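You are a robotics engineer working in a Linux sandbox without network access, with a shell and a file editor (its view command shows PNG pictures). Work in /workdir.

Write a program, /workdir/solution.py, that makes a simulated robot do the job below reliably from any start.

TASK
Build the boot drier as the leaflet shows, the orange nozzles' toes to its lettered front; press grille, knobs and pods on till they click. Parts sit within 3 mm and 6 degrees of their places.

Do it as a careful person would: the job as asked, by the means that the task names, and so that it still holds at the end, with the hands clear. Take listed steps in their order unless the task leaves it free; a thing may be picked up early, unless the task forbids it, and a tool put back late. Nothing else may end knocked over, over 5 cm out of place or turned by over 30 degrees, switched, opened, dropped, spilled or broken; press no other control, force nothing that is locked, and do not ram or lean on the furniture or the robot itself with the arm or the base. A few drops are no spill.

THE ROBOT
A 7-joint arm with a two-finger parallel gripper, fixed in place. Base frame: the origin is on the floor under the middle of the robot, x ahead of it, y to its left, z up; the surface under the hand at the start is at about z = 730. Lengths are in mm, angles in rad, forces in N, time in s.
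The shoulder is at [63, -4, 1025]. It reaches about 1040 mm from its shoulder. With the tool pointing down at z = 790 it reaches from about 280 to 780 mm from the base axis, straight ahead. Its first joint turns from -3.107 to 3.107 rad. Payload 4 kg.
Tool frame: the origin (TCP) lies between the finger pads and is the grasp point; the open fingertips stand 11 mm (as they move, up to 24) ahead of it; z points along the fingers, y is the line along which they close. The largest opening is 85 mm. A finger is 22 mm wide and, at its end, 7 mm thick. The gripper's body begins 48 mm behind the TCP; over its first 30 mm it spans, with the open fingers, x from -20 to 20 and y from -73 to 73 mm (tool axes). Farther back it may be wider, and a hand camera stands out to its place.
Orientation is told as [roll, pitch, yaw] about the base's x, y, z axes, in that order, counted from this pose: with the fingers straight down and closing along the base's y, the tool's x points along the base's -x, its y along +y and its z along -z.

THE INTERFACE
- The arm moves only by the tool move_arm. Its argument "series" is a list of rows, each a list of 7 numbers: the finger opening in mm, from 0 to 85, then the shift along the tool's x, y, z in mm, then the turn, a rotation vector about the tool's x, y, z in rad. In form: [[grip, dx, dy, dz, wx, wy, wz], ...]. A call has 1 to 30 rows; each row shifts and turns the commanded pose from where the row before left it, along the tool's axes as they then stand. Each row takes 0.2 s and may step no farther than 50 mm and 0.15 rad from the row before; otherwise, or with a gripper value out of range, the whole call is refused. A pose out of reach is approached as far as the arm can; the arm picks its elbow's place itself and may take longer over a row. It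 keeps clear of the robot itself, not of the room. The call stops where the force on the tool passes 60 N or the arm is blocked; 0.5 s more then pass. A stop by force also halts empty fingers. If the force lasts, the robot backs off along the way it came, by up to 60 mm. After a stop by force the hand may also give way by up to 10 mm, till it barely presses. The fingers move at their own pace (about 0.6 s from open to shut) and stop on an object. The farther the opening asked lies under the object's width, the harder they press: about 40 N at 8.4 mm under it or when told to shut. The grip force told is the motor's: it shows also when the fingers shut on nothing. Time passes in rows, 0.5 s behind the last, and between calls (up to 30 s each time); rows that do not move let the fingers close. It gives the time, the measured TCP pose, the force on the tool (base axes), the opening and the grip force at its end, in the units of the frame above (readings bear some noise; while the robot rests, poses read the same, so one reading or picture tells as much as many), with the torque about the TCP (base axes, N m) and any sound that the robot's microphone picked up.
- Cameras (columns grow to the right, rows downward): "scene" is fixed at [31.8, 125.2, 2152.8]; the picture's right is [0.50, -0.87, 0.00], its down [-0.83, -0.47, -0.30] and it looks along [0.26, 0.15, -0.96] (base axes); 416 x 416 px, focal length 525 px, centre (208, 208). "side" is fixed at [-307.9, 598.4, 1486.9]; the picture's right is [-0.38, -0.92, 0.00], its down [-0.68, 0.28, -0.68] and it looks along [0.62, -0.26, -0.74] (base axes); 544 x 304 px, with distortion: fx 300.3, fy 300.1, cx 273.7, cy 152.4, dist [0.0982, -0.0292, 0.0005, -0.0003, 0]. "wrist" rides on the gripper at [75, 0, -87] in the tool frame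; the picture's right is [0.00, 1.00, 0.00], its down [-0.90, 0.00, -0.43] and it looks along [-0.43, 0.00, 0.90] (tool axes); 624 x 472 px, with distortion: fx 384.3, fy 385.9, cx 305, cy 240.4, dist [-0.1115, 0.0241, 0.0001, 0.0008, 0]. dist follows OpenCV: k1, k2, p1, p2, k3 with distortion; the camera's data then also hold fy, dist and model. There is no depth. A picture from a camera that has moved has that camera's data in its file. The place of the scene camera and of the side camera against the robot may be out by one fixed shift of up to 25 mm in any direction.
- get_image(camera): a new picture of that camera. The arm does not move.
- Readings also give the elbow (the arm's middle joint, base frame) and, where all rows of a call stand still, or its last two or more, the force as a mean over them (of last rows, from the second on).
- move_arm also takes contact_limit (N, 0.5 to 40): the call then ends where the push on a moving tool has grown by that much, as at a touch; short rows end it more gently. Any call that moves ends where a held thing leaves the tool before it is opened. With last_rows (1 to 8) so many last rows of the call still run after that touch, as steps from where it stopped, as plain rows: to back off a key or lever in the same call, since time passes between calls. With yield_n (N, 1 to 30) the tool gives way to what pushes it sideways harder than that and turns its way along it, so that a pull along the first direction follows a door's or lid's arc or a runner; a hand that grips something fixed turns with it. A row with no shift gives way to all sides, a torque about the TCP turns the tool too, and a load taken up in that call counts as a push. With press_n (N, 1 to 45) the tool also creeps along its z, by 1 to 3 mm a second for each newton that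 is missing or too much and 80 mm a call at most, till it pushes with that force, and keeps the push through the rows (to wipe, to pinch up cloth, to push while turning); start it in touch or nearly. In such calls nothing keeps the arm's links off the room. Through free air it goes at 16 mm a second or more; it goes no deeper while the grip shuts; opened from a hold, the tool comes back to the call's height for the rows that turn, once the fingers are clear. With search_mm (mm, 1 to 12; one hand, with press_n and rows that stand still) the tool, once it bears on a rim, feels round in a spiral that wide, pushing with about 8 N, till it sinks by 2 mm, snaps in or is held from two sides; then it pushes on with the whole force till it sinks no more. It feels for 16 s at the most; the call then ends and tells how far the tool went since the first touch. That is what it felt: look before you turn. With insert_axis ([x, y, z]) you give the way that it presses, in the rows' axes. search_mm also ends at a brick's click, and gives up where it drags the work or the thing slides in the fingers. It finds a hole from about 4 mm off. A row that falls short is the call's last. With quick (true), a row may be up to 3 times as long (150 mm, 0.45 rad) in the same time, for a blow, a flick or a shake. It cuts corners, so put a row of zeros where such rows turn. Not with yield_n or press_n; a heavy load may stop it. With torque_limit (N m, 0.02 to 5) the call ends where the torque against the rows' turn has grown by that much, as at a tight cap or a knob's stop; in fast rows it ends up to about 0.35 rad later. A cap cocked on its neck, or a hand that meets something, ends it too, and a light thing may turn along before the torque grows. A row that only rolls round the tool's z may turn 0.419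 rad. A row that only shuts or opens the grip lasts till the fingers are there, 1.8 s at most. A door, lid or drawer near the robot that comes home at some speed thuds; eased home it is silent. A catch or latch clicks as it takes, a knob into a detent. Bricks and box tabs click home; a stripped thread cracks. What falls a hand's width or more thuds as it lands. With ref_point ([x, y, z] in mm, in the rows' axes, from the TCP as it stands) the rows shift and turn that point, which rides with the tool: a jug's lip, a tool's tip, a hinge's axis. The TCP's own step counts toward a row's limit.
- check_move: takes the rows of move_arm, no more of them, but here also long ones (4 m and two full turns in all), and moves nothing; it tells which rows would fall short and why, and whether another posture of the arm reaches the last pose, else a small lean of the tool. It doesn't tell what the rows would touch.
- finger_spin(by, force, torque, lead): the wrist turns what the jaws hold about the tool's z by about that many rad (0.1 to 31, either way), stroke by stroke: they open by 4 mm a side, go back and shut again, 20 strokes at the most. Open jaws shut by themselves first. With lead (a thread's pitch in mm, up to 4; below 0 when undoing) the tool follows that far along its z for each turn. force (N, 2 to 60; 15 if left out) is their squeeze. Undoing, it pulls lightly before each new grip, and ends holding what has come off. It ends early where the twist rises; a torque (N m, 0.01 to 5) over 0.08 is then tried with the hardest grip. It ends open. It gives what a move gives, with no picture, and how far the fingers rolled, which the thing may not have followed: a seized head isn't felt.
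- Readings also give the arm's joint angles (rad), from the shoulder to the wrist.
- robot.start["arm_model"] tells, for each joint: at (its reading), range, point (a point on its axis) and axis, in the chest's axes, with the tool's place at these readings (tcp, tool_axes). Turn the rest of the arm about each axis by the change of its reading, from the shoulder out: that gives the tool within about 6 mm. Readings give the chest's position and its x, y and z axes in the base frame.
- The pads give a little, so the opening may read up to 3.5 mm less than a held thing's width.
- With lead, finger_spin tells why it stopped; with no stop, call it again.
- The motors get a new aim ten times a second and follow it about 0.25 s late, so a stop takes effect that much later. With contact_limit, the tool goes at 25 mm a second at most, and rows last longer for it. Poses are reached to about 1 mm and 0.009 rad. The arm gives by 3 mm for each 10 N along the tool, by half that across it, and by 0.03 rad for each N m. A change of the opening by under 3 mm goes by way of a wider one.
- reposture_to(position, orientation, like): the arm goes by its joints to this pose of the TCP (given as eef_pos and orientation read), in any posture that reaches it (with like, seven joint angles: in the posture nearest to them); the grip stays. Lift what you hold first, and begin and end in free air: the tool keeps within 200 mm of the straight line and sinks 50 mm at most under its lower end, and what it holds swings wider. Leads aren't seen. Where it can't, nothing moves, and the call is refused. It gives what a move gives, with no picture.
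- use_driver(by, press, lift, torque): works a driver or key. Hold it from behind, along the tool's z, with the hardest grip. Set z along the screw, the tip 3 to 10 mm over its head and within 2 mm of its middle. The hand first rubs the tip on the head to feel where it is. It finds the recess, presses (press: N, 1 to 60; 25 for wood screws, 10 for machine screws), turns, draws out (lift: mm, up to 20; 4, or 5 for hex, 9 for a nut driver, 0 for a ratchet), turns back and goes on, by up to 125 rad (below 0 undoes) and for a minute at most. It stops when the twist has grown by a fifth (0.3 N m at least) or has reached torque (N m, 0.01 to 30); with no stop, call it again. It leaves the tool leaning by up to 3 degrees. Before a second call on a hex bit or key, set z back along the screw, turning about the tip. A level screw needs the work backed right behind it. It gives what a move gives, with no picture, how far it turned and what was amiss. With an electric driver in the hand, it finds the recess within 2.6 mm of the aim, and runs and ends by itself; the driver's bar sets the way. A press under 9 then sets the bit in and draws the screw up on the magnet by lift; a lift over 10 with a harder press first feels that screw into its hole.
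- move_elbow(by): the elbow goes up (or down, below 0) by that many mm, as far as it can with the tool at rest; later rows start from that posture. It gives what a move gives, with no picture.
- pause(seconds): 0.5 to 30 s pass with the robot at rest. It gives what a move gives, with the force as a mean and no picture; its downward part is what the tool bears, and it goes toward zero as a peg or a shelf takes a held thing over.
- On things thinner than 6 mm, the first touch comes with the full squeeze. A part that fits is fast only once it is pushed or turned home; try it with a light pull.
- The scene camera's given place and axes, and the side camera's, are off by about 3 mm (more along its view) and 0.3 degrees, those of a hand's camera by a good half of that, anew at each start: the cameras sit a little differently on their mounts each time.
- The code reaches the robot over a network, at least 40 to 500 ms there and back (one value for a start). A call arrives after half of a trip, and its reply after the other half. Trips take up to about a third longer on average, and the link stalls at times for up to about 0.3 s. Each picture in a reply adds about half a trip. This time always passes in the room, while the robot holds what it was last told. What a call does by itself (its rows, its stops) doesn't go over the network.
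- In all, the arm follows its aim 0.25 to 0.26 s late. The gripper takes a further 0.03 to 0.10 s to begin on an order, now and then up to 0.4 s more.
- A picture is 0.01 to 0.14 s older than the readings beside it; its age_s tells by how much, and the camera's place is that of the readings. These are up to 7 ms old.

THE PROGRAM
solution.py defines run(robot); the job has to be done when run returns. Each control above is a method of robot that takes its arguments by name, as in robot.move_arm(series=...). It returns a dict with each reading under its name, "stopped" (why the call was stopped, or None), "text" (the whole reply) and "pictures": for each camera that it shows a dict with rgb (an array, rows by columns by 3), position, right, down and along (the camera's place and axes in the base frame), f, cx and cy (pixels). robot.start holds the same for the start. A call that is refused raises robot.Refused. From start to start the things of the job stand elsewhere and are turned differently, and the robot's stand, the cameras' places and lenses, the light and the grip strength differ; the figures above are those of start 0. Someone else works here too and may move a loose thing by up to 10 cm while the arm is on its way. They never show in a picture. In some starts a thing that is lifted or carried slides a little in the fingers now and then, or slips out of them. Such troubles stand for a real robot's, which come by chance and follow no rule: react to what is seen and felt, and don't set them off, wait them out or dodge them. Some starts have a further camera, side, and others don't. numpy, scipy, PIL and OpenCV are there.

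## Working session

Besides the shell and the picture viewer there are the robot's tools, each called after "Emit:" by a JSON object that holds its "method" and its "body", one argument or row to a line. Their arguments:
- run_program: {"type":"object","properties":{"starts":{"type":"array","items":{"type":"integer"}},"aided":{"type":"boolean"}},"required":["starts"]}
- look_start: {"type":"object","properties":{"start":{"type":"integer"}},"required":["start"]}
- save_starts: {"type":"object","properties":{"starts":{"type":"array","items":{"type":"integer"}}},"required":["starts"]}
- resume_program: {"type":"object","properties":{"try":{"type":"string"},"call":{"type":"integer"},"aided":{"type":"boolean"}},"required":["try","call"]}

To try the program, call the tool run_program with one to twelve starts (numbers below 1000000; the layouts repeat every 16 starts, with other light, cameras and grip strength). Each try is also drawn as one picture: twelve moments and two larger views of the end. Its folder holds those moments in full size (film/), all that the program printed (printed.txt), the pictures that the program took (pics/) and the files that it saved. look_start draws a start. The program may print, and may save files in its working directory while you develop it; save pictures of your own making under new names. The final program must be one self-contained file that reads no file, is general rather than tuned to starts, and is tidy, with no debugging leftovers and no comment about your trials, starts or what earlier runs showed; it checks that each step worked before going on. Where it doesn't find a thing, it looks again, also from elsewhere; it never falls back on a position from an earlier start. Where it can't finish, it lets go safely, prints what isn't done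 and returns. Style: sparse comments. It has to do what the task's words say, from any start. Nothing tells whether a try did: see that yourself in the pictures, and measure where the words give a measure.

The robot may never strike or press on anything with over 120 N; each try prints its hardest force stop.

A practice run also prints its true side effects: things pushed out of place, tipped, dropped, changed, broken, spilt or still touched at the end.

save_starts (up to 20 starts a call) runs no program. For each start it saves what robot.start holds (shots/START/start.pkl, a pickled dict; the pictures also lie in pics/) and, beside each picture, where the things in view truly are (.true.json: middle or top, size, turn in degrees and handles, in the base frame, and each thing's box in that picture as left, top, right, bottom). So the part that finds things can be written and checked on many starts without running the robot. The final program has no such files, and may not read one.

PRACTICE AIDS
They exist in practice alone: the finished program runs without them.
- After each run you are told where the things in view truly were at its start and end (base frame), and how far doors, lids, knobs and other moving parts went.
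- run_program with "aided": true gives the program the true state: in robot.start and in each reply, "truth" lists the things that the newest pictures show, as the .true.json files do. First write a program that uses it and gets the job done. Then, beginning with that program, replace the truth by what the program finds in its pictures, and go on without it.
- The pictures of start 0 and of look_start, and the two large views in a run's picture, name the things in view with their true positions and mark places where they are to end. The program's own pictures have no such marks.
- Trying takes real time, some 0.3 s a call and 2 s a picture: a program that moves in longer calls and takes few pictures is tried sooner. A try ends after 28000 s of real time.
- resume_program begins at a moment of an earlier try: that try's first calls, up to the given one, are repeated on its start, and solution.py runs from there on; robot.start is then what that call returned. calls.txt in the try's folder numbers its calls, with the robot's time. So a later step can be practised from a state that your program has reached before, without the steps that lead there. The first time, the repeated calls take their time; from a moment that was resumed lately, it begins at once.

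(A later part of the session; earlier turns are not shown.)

```bash
cd /workdir; wc -l src/*.py dev/*.py; cat dev/build.py; cat dev/dbg.py
```

```text
   237 src/p1_shapes.py
   294 src/p2_vision.py
   364 src/p3_find.py
   164 src/p4_move.py
   213 src/p5_plan.py
   385 src/p6_job.py
     7 dev/build.py
    10 dev/data.py
    63 dev/dbg.py
    55 dev/gold.py
    45 dev/h.py
    39 dev/lib0.py
    63 dev/old_survey.py
  1657 dev/sol.py
    18 dev/t1.py
    18 dev/t10.py
    11 dev/t11.py
    30 dev/t12.py
    40 dev/t13.py
    18 dev/t14.py
    19 dev/t15.py
    11 dev/t16.py
    25 dev/t17.py
    27 dev/t18.py
     9 dev/t19.py
    19 dev/t2.py
    11 dev/t20.py
    19 dev/t21.py
     5 dev/t22.py
     9 dev/t23.py
    18 dev/t24.py
     8 dev/t25.py
    18 dev/t26.py
     9 dev/t27.py
    17 dev/t28.py
    11 dev/t29.py
    25 dev/t3.py
     6 dev/t30.py
    12 dev/t31.py
    10 dev/t32.py
    21 dev/t4.py
    32 dev/t5.py
     3 dev/t6.py
     9 dev/t7.py
     7 dev/t8.py
    18 dev/t9.py
   107 dev/vis0.py
    20 dev/x_servo.py
  4236 total
import glob,sys
src=''.join(open(f).read() for f in sorted(glob.glob('/workdir/src/p[0-9]*.py')))
if 'final' not in sys.argv: src+=open('/workdir/dev/dbg.py').read()
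for a in sys.argv[1:]:
    if a.endswith('.py'): src+=open(a).read()
open('/workdir/solution.py','w').write(src)
compile(src,'s','exec'); print(len(src.splitlines()),'lines')


# ======================= DEV ONLY =======================
import pickle, time, sys, traceback
np.set_printoptions(precision=2, suppress=True, linewidth=200)
LOG, REC, ST = [], [], dict(n=0, t=0.0, rep=None)
def log(*a):
    LOG.append('%d %.0fs ' % (ST['n'], ST['t']) + ' '.join(str(x) for x in a))
def bd(b): return None if b is None else dict(kind=getattr(b.shape, 'name', 'x'), p=b.p.copy(), R=b.R.copy(), score=b.score)
def fb(b): return '%s p%s lean%.1f yaw%.1f sc%.2f' % (getattr(b.shape, 'name', ''), b.p.round(1), np.degrees(b.lean), np.degrees(np.arctan2(b.R[1, 0], b.R[0, 0])), b.score)
class Spy:
    def __init__(s, r): s.r, s.start, s.Refused = r, r.start, r.Refused
    def __getattr__(s, name):
        def f(**kw):
            rep = getattr(s.r, name)(**kw); ST['n'] += 1; ST['t'] = rep.get('t', ST['t']); ST['rep'] = rep
            if name == 'move_arm':
                o = {k: v for k, v in kw.items() if k != 'series'}
                if rep['stopped'] or rep.get('heard') or 'press_n' in o:
                    log('   .', o, rep['eef_pos'], 'F', rep['ft_force'], 'op', rep['opening'], rep.get('heard', ''), (rep['stopped'] or '')[:110], rep['text'][:600].replace('\n', '|') if 'press_n' in o else '')
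            return rep
        return f
def wrapm(cls, name, after=None, before=None):
    old = getattr(cls, name) if isinstance(cls, type) else cls[name]
    def new(*a, **k):
        if before: before(*a, **k)
        r = old(*a, **k)
        if after: after(r, *a, **k)
        return r
    if isinstance(cls, type): setattr(cls, name, new)
    else: cls[name] = new
def _look(v, job):
    fr = [f.name for f in traceback.extract_stack() if f.name not in ('new', '_look', 'run', 'work', '_run')][-3:]
    w = job.world; v.n = ST['n']
    REC.append(dict(n=ST['n'], tag='/'.join(fr), opening=job.arm.opening, read=(job.arm.p - job.arm.bias, job.arm.R.copy()), hand=v.hand, hold=bd(job.hold), truth=ST['rep'].get('truth'),
                    error=job.eye.error.copy(), felt=job.eye.felt, slot=job.todo()[0].label if job.todo() else None,
                    base=w and bd(w.base), tray=w and bd(w.tray), loose=w and [bd(b) for b in w.loose], placed=w and {s.label: bd(b) for s, b in w.placed.items()}))
wrapm(Job, 'look', _look)
G = globals()
wrapm(Job, 'get_bearings', lambda r, j: log('bearings eye', j.eye.error, 'bias', j.arm.bias, 'base', fb(j.world.base)))
wrapm(Job, 'take_stock', lambda r, j, *a: log('stock', len(j.world.loose), 'of', len(j.todo()), [fb(p) for p in j.world.loose if p.score < 0.66 or not j.world.stands(p)]))
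wrapm(Job, 'attempt', None, lambda j, s: log('==', s.label))
wrapm(Job, 'examine', lambda r, j, p: log(' examine', fb(p), '->', fb(r)))
wrapm(Job, 'choose', lambda r, j, s: log(' plan', fb(r[1]), 'tilt%.0f beta%.0f' % (np.degrees(angle(r[0].pose()[1][:, 2], -Z)), np.degrees(angle(r[0].hold.R[:, 2], -Z))), 'op', r[0].opening, 'roll%.1f' % j.arm.posture(*r[0].pose())[3], '' if r[0].direct else 'VIA ' + fb(r[0].goal)))
wrapm(G, 'sight_part', lambda r, p, *a: log(' sight d', (r.p - p.p).round(1), 'sc%.2f' % r.score))
wrapm(G, 'measure_hold', lambda r, g, v, w: log(' hold', r.p.round(2), 'vs plan', (r.p - g.hold.p).round(2), 'vs seen', (r.p - g.part.seen_from(*v.hand).p).round(2), 'rot', np.degrees(rotvec(r.R @ g.hold.R.T)).round(1), 'sc%.2f' % r.score))
wrapm(G, 'track_hold', lambda r, h, *a: log(' track d', (r.p - h.p).round(2), 'rot', np.degrees(rotvec(r.R @ h.R.T)).round(1), 'sc%.2f' % r.score))
wrapm(G, 'sight_placed', lambda r, p, s, *a: log(' placed vs held', (r.p - p.p).round(2), 'vs seat', (r.p - s.p).round(2), 'sc%.2f' % r.score, '' if r.shape.round else 'yaw %.1f' % np.degrees(rotvec(r.R @ s.R.T)[2])))
def _lower(r, j, goal, h, *a, **k):
    ST.setdefault('low', []).append('%s%s' % ((j.held().p - goal.p).round(1), '!' if r else ''))
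    if r or h < 0: log(' low', ' '.join(ST.pop('low')), 'lean%.1f' % np.degrees(angle(j.held().R[:, 2], goal.R[:, 2])))
wrapm(Job, 'lower', _lower)
_run = run
def run(robot):
    global print
    say = print
    def print(*a): log('PRINT', *a); say('[%d]' % ST['n'], *a)
    t0 = time.process_time()
    try:
        _run(Spy(robot))
    except Exception:
        log(traceback.format_exc()); say(traceback.format_exc()[-700:])
    say('calls', ST['n'], 'sim %.0f' % ST['t'], 'cpu %.0f' % (time.process_time() - t0))
    open('log.txt', 'w').write('\n'.join(LOG) + '\n'); pickle.dump(REC, open('rec.pkl', 'wb'))
```

```bash
cd /workdir; cat src/p6_job.py
```

```text
# ---------------------------------------------------------------- the job

class Job:
    def __init__(self, robot):
        self.robot, self.arm, self.eye = robot, Arm(robot), Eye()
        self.steps, self.failed, self.blocked = leaflet_steps(), [], []
        self.world = self.planner = self.sector = None
        self.hold = self.held_view = None

    def todo(self):
        return [slot for slot in self.steps if self.world is None or slot not in self.world.placed]

    def uncovered(self):
        """The filled slots whose parts can still be taken off."""
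        tops = {slot.at: slot for slot in self.steps if slot in self.world.placed}
        return [slot for slot in tops.values() if not slot.kind.clicks]

    def held(self):
        return self.hold.carried(self.arm.p, self.arm.R)

    def hand(self, opening):
        points = hand_points(round(opening), round(opening))
        return np.vstack([points, self.hold.world(self.hold.shape.corners)]) if self.hold else points

    def go(self, p, R, grip=85.0):
        """Travels to a pose; empty fingers take the given opening as soon as there is room."""
        arm = self.arm
        if self.world is None:
            return arm.follow(arm.arc(p, R))
        if not self.hold and grip != arm.grip:
            rises = [rise for rise in range(0, 200, 15)
                     if clearance(self.hand(grip), arm.p + rise * Z, arm.R, self.world.parts()) > 8]
            if rises and rises[0]:
                self.go(arm.p + rises[0] * Z, arm.R, arm.grip)
            arm.grip = grip
        arm.follow(self.planner.route(p, R, self.hand(arm.width or arm.grip)))

    # ---- looking

    def look(self):
        self.arm.rest()
        view = View(self.robot.get_image(camera='wrist')['pictures']['wrist'], self.eye, self.arm.opening)
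        self.arm.agree(view.hand[0])
        return view

    def look_from(self, poses):
        views = []
        for pose in filter(None, poses):
            self.go(*pose)
            views.append(self.look())
        return views

    def find_sector(self):
        """The azimuths between which the overhead camera shows the tray's felt."""
        view = View(self.robot.get_image(camera='scene')['pictures']['scene'], Eye())
        rows, columns = np.nonzero(ndimage.binary_erosion(felt_mask(view.rgb), np.ones((3, 3))))
        if len(rows) > 500:
            offsets = view.on_plane(np.c_[columns, rows], TABLE_Z + TRAY_HEIGHT) - self.arm.shoulder
            offsets = offsets[norm(offsets[:, :2]) < 900]
            if len(offsets) > 500:
                return np.percentile(np.arctan2(offsets[:, 1], offsets[:, 0]), [0.5, 99.5]) + [0.2, -0.2]
        return self.arm.azimuth(self.arm.p) + np.array([-0.6, 0.6])

    def stations(self, radius=560):
        """Poses high over the table, there and back again with the camera on the other side."""
        azimuths = np.linspace(*self.sector, 5)
        stops = [(a, np.pi / 2) for a in azimuths] + [(a, 1.5 * np.pi) for a in azimuths[::-1]]
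        return [((self.arm.shoulder + upright(azimuth) @ X * radius) * [1, 1, 0] + (TABLE_Z + 370) * Z,
                 upright(azimuth + yaw) @ turn(Y * 0.15) @ DOWN)
                for azimuth, yaw in (stops if self.arm.roll < np.pi else stops[::-1])]

    def comb(self):
        """Closer views of the whole table."""
        tray, (a, b, _) = self.world.tray, self.world.tray.shape.solids[0][1]
        return self.look_from(self.planner.vantage(tray.world([x, y, 0]), -Z, 280)
                              for y, way in ((-b - 20, 1), (0, -1), (b + 40, 1))
                              for x in np.linspace(-a - 60, a + 60, 7)[::way])

    def close_views(self, part):
        axis = part.R[:, 2]
        heading = np.arctan2(axis[1], axis[0]) if part.lean > 0.2 else self.arm.azimuth(part.p)
        return self.look_from(self.planner.vantage(part.middle, upright(heading + a) @ turn(Y * 0.65) @ -Z, 190)
                              for a in (0, np.pi / 2, np.pi))

    def get_bearings(self):
        """Finds tray and base, calibrates the camera on them and finds the parts."""
        views = []
        for radius in (560, 470, 620):
            self.sector = self.find_sector()
            views += self.look_from(self.stations(radius))
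            felt = np.vstack([np.log(v.smooth + 8)[felt_mask(v.rgb) & (v.open > 0)][::20] for v in views])
            if len(felt) < 1000:
                continue
            self.eye.felt = np.median(felt, 0)
            tray = find_tray(views)
            base = tray and find_base(views, tray)
            if base:
                self.world = World(views, tray, calibrate(base, views))
                self.planner = Planner(self.arm, self.world)
                return self.take_stock(views)
        raise Trouble('the base is nowhere to be seen')

    def follow_base(self, views, hiding=()):
        """Keeps up with a nudged base; tells whether the views show it about where it was."""
        world = self.world
        before = settle_base(world.base, views, world, hiding, ()).score
        after = settle_base(world.base, views, world, hiding, (12, 8, 5, 3, 2) if before < 0.6 else ())
        if after.score > max(before + 0.12, 0.4):
            world.move_base(after)
        return max(before, after.score) > 0.33

    def regain_base(self):
        """Takes views of the whole table, and finds the base in them wherever it now stands."""
        world, views = self.world, self.look_from(self.stations())
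        if not self.follow_base(views):
            base = spot_base(views, world.tray, world.placed)
            base = base and settle_base(base, views, world, (), (8, 6, 4, 3, 2, 2))
            if not base or base.score < 0.33:
                raise Trouble('the base is nowhere to be seen')
            world.move_base(base)
        return views

    def take_stock(self, views):
        """Finds the parts that are still needed, combing the table if the views lack some."""
        world = self.world
        for more in (list, self.comb):
            views = views + more()
            wanted = collections.Counter(slot.kind for slot in self.todo())
            wanted.subtract(part.shape for part in world.loose)
            find_parts(+wanted, views, world, world.tray.p, 620)
            if len(world.loose) >= len(self.todo()):
                break

    def survey(self):
        """Looks anew at the base, at what is on its posts, and at the loose parts."""
        world, views, todo = self.world, self.regain_base(), self.todo()
        on_posts = [self.inspect(slot) for slot in self.uncovered() if not self.sits(slot, views, 1.0)]
        on_posts += [self.inspect(slot) for slot in todo
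                     if slot.kind is todo[0].kind and find_on_post(slot, views, world).score > LIKELY]
        world.loose = [part for part in on_posts if part]
        self.take_stock(views)

    def sits(self, slot, views, limit):
        part = find_on_post(slot, views, self.world)
        return part.score > LIKELY and misfit(part, slot.body(self.world)) < limit

    def inspect(self, slot):
        """Settles from close views whether a slot is filled; a part that sits amiss on it is loose, and returned."""
        world, seat = self.world, slot.body(self.world)
        world.placed[slot] = seat
        part = find_on_post(slot, self.close_views(seat), world)
        if part.score > LIKELY and misfit(part, seat) < 0.8 and not slot.kind.clicks:
            return None
        del world.placed[slot]
        if part.score > LIKELY:
            part.examined = True
            world.loose.append(part)
            return part

    def examine(self, part):
        """Looks closely at a loose part."""
        world, views = self.world, self.close_views(part)
        if views:
            world.loose.remove(part)
            found = find_parts({part.shape: 1}, views, world, part.middle, 70, close=True)
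            if not found:
                world.ghosts.append(part)
                raise Trouble(f'the {part.shape.name} is not where it was')
            part = found[0]
        part.examined = True
        return part

    # ---- handling

    def choose(self, slot):
        """Plans the grasp of the handiest loose part for a slot."""
        world, best = self.world, (np.inf, None, None)
        parts = [part for part in world.loose if part.shape is slot.kind]
        for part in sorted(parts, key=lambda part: (not self.post_of(part), not world.stands(part),
                                                    norm(part.p - world.base.p))):
            if world.doubts(part) and not part.examined:
                part = self.examine(part)
            best = min(best, (*self.planner.grasp(part, slot, self.failed), part), key=lambda plan: plan[0])
            if best[0] < 9 or self.post_of(part):
                break
        if best[1] is None:
            raise Trouble(f'no {slot.kind.name} is in reach')
        return best[1:]

    def post_of(self, part):
        """The empty slot that a part is on or over, if any."""
        return next((slot for slot in self.todo()
                     if slot.kind is part.shape and norm((slot.body(self.world).p - part.p)[:2]) < 20), None)

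    def pick(self, grasp, part):
        """Takes a part, unless the last look at it calls for a closer one first."""
        arm, world, name = self.arm, self.world, part.shape.name
        self.go(*grasp.pose(grasp.back), grasp.opening)
        seen = sight_part(grasp.part, self.look(), world.screens(part))
        if seen.score > 0.25 and not part.examined and (seen.score < 0.5 or norm(seen.p - part.p) > 2.5):
            self.examine(part)
            return False
        if seen.score < 0.25 or norm(seen.p - part.p) > 4:
            part.examined = False
            raise Trouble(f'the {name} is not where it was')
        grasp.part = seen
        p, R = grasp.pose()
        self.failed.append((p, R))
        arm.follow([grasp.pose(grasp.back)] * 2)
        for back in (16, 6, 0):
            if arm.feel(p - back * R[:, 2], 5, R if back > 6 else None):
                raise Trouble(f'the fingers met something on the way to the {name}')
        arm.fingers(0)
        if abs(arm.opening - grasp.width + 0.7) > 3:
            arm.fingers(grasp.opening)
            raise Trouble(f'the fingers missed the {name}')
        self.held_view = self.look()
        self.hold, arm.width = measure_hold(grasp, self.held_view, world), arm.opening
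        world.loose.remove(part)
        if not self.lift():
            raise Trouble(f'the {name} is stuck')
        return True

    def lift(self):
        """Raises the held part off its floor or its post, if it comes."""
        part = self.held()
        slot = self.post_of(part)
        rise = self.world.base.p[2] + slot.mouth + Planner.HOVER - part.p[2] if slot else 30
        return rise < 2 or not self.arm.feel(self.arm.p + rise * Z, 7)

    def track(self):
        """Measures anew how the held part sits in the fingers, and tells how far it has slid."""
        view, hold = self.look(), self.hold
        self.hold, self.held_view = track_hold(hold, self.held_view, view), view
        return norm(self.hold.p - hold.p)

    def hover(self, goal, height):
        p, R = goal.holder(self.hold)
        self.go(p + height * Z, R)
        return self.track()

    def lower(self, goal, height, limit=6.0, align=False):
        """Takes the held part's foot to a height above a goal; tells whether it touched something first."""
        R = goal.holder(self.hold)[1] if align else self.arm.R
        shift = goal.p + height * Z - R @ self.hold.p - self.arm.p
        shift[:2] *= max(0.4, 1 - 0.6 / (norm(shift[:2]) + 1e-6))  # a small error is mostly the arm's scatter
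        return self.arm.feel(self.arm.p + shift, limit, R)

    def line_up(self, slot):
        """Brings the held part just above its slot, and returns the pose in which it is to end."""
        world, kind = self.world, slot.kind
        for _ in range(4):
            hold = Body(kind, self.hold.p + Z * (0 if kind.clicks else 4), self.hold.R)  # loose fits may sink home
            goal = self.planner.seat(slot, hold, round(self.arm.width), world.bodies())[1]
            if goal is None:
                raise Trouble(f'the {kind.name} sits badly in the fingers')
            slid = self.hover(goal, slot.mouth - slot.seat + Planner.HOVER)
            if not self.follow_base([self.held_view], [self.held()]):
                self.regain_base()
                self.hover(Body(kind, slot.body(world).p, goal.R), slot.mouth - slot.seat + Planner.HOVER)
            if slid < 2 and norm(slot.body(world).p - goal.p) < 0.1:
                return goal
        raise Trouble(f'the {kind.name} could not be lined up')

    def push_home(self, slot, goal):
        """Lowers the held part onto its seat, feeling for the way where it bears on a rim."""
        def hangs(above):
            return 'snap' not in arm.heard and self.held().p[2] > goal.p[2] + above

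        arm, mouth = self.arm, slot.mouth - slot.seat
        arm.heard = ''
        for ledge, stop in [(mouth, 0)] if slot.shoulder is None else [(mouth, 58), (slot.shoulder - slot.seat, 0)]:
            for above in (7, 4, 2):
                if self.lower(goal, ledge + above, align=above > 5):
                    break
            self.lower(goal, stop or -3)
            if hangs(stop + 2.5):
                self.track()
            if hangs(stop + 2.5):
                arm.search()
                self.lower(goal, stop or -3)
            if hangs((ledge + stop) / 2):
                return False
        if slot.kind.clicks and 'snap' not in arm.heard:
            arm.feel(arm.p - 14 * Z, 16, step=2)
        return 'snap' in arm.heard or not slot.kind.clicks

    def let_go(self):
        arm, part = self.arm, self.held()
        arm.fingers(min(arm.width + Planner.RELEASE + 2, 85))
        self.hold = None
        behind = max(0, -((part.world(part.shape.corners) - arm.p) @ arm.R[:, 2]).min())
        arm.shift(arm.p - arm.R[:, 2] * (behind + 42))
        return part

    def insert(self, slot):
        """Fits the held part, lets go of it and checks how it sits."""
        world = self.world
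        for _ in range(3):
            if self.push_home(slot, self.line_up(slot)) or not self.lift():
                break
            self.track()
        else:
            raise Trouble('it did not go home')
        part = self.let_go()
        seat = world.placed[slot] = slot.body(world)
        part = sight_placed(part, seat, self.look(), world.screens(seat))
        if part.score > 0.5 and misfit(part, seat) < 0.55:
            world.placed[slot] = part
        elif not slot.kind.clicks and not self.inspect(slot) and slot not in world.placed:
            raise Trouble('it did not stay in its place')

    def put_down(self, goal):
        self.hover(goal, 25)
        self.lower(goal, 8, 4, align=True)
        self.lower(goal, -8, 4)
        if self.held().p[2] > goal.p[2] + 10:
            self.blocked.append(goal)
            raise Trouble('something is in the way')
        self.world.loose.append(self.let_go())

    def attempt(self, slot):
        grasp, part = self.choose(slot)
        if not self.pick(grasp, part):
            return
        if grasp.direct:
            self.insert(slot)
        else:
            self.put_down(grasp.goal)
        if slot in self.world.placed:
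            self.failed = []

    def recover(self):
        """Gets the hand empty and clear."""
        arm, world = self.arm, self.world
        arm.rest()
        if not arm.width:
            self.hold = None
            if clearance(self.hand(arm.opening), arm.p, arm.R, world.parts()) < 20 or arm.p[2] < world.base.p[2] + 40:
                arm.shift(arm.p - arm.R[:, 2] * 60)
        elif self.lift():
            self.track()
            self.put_down(self.planner.berth(self.hold, round(arm.width), world.bodies() + self.blocked))
        else:
            self.let_go()

    def work(self):
        self.get_bearings()
        rounds, upset = collections.Counter(), False
        while True:
            slot = next(iter(self.todo()), None)
            rounds[slot] += 1
            if rounds[slot] > 20:
                raise Trouble('too many setbacks')
            try:
                if slot and not upset:
                    self.attempt(slot)
                    continue
                if upset:
                    self.recover()
                self.survey()
                if not self.todo():
                    return
                upset = False
            except Trouble as trouble:
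                print(f'{slot.label if slot else "last look"}: {trouble}')
                upset = True

    def withdraw(self):
        if self.world:
            self.recover()
            self.go(*self.stations()[0])


def run(robot):
    job = Job(robot)
    for stage in (job.work, job.withdraw):
        try:
            stage()
        except Trouble as trouble:
            print('Stopped:', trouble)
    left = ', '.join(slot.label for slot in job.todo())
    print(f'Not done: {left}.' if left else 'The boot drier is built.')
```

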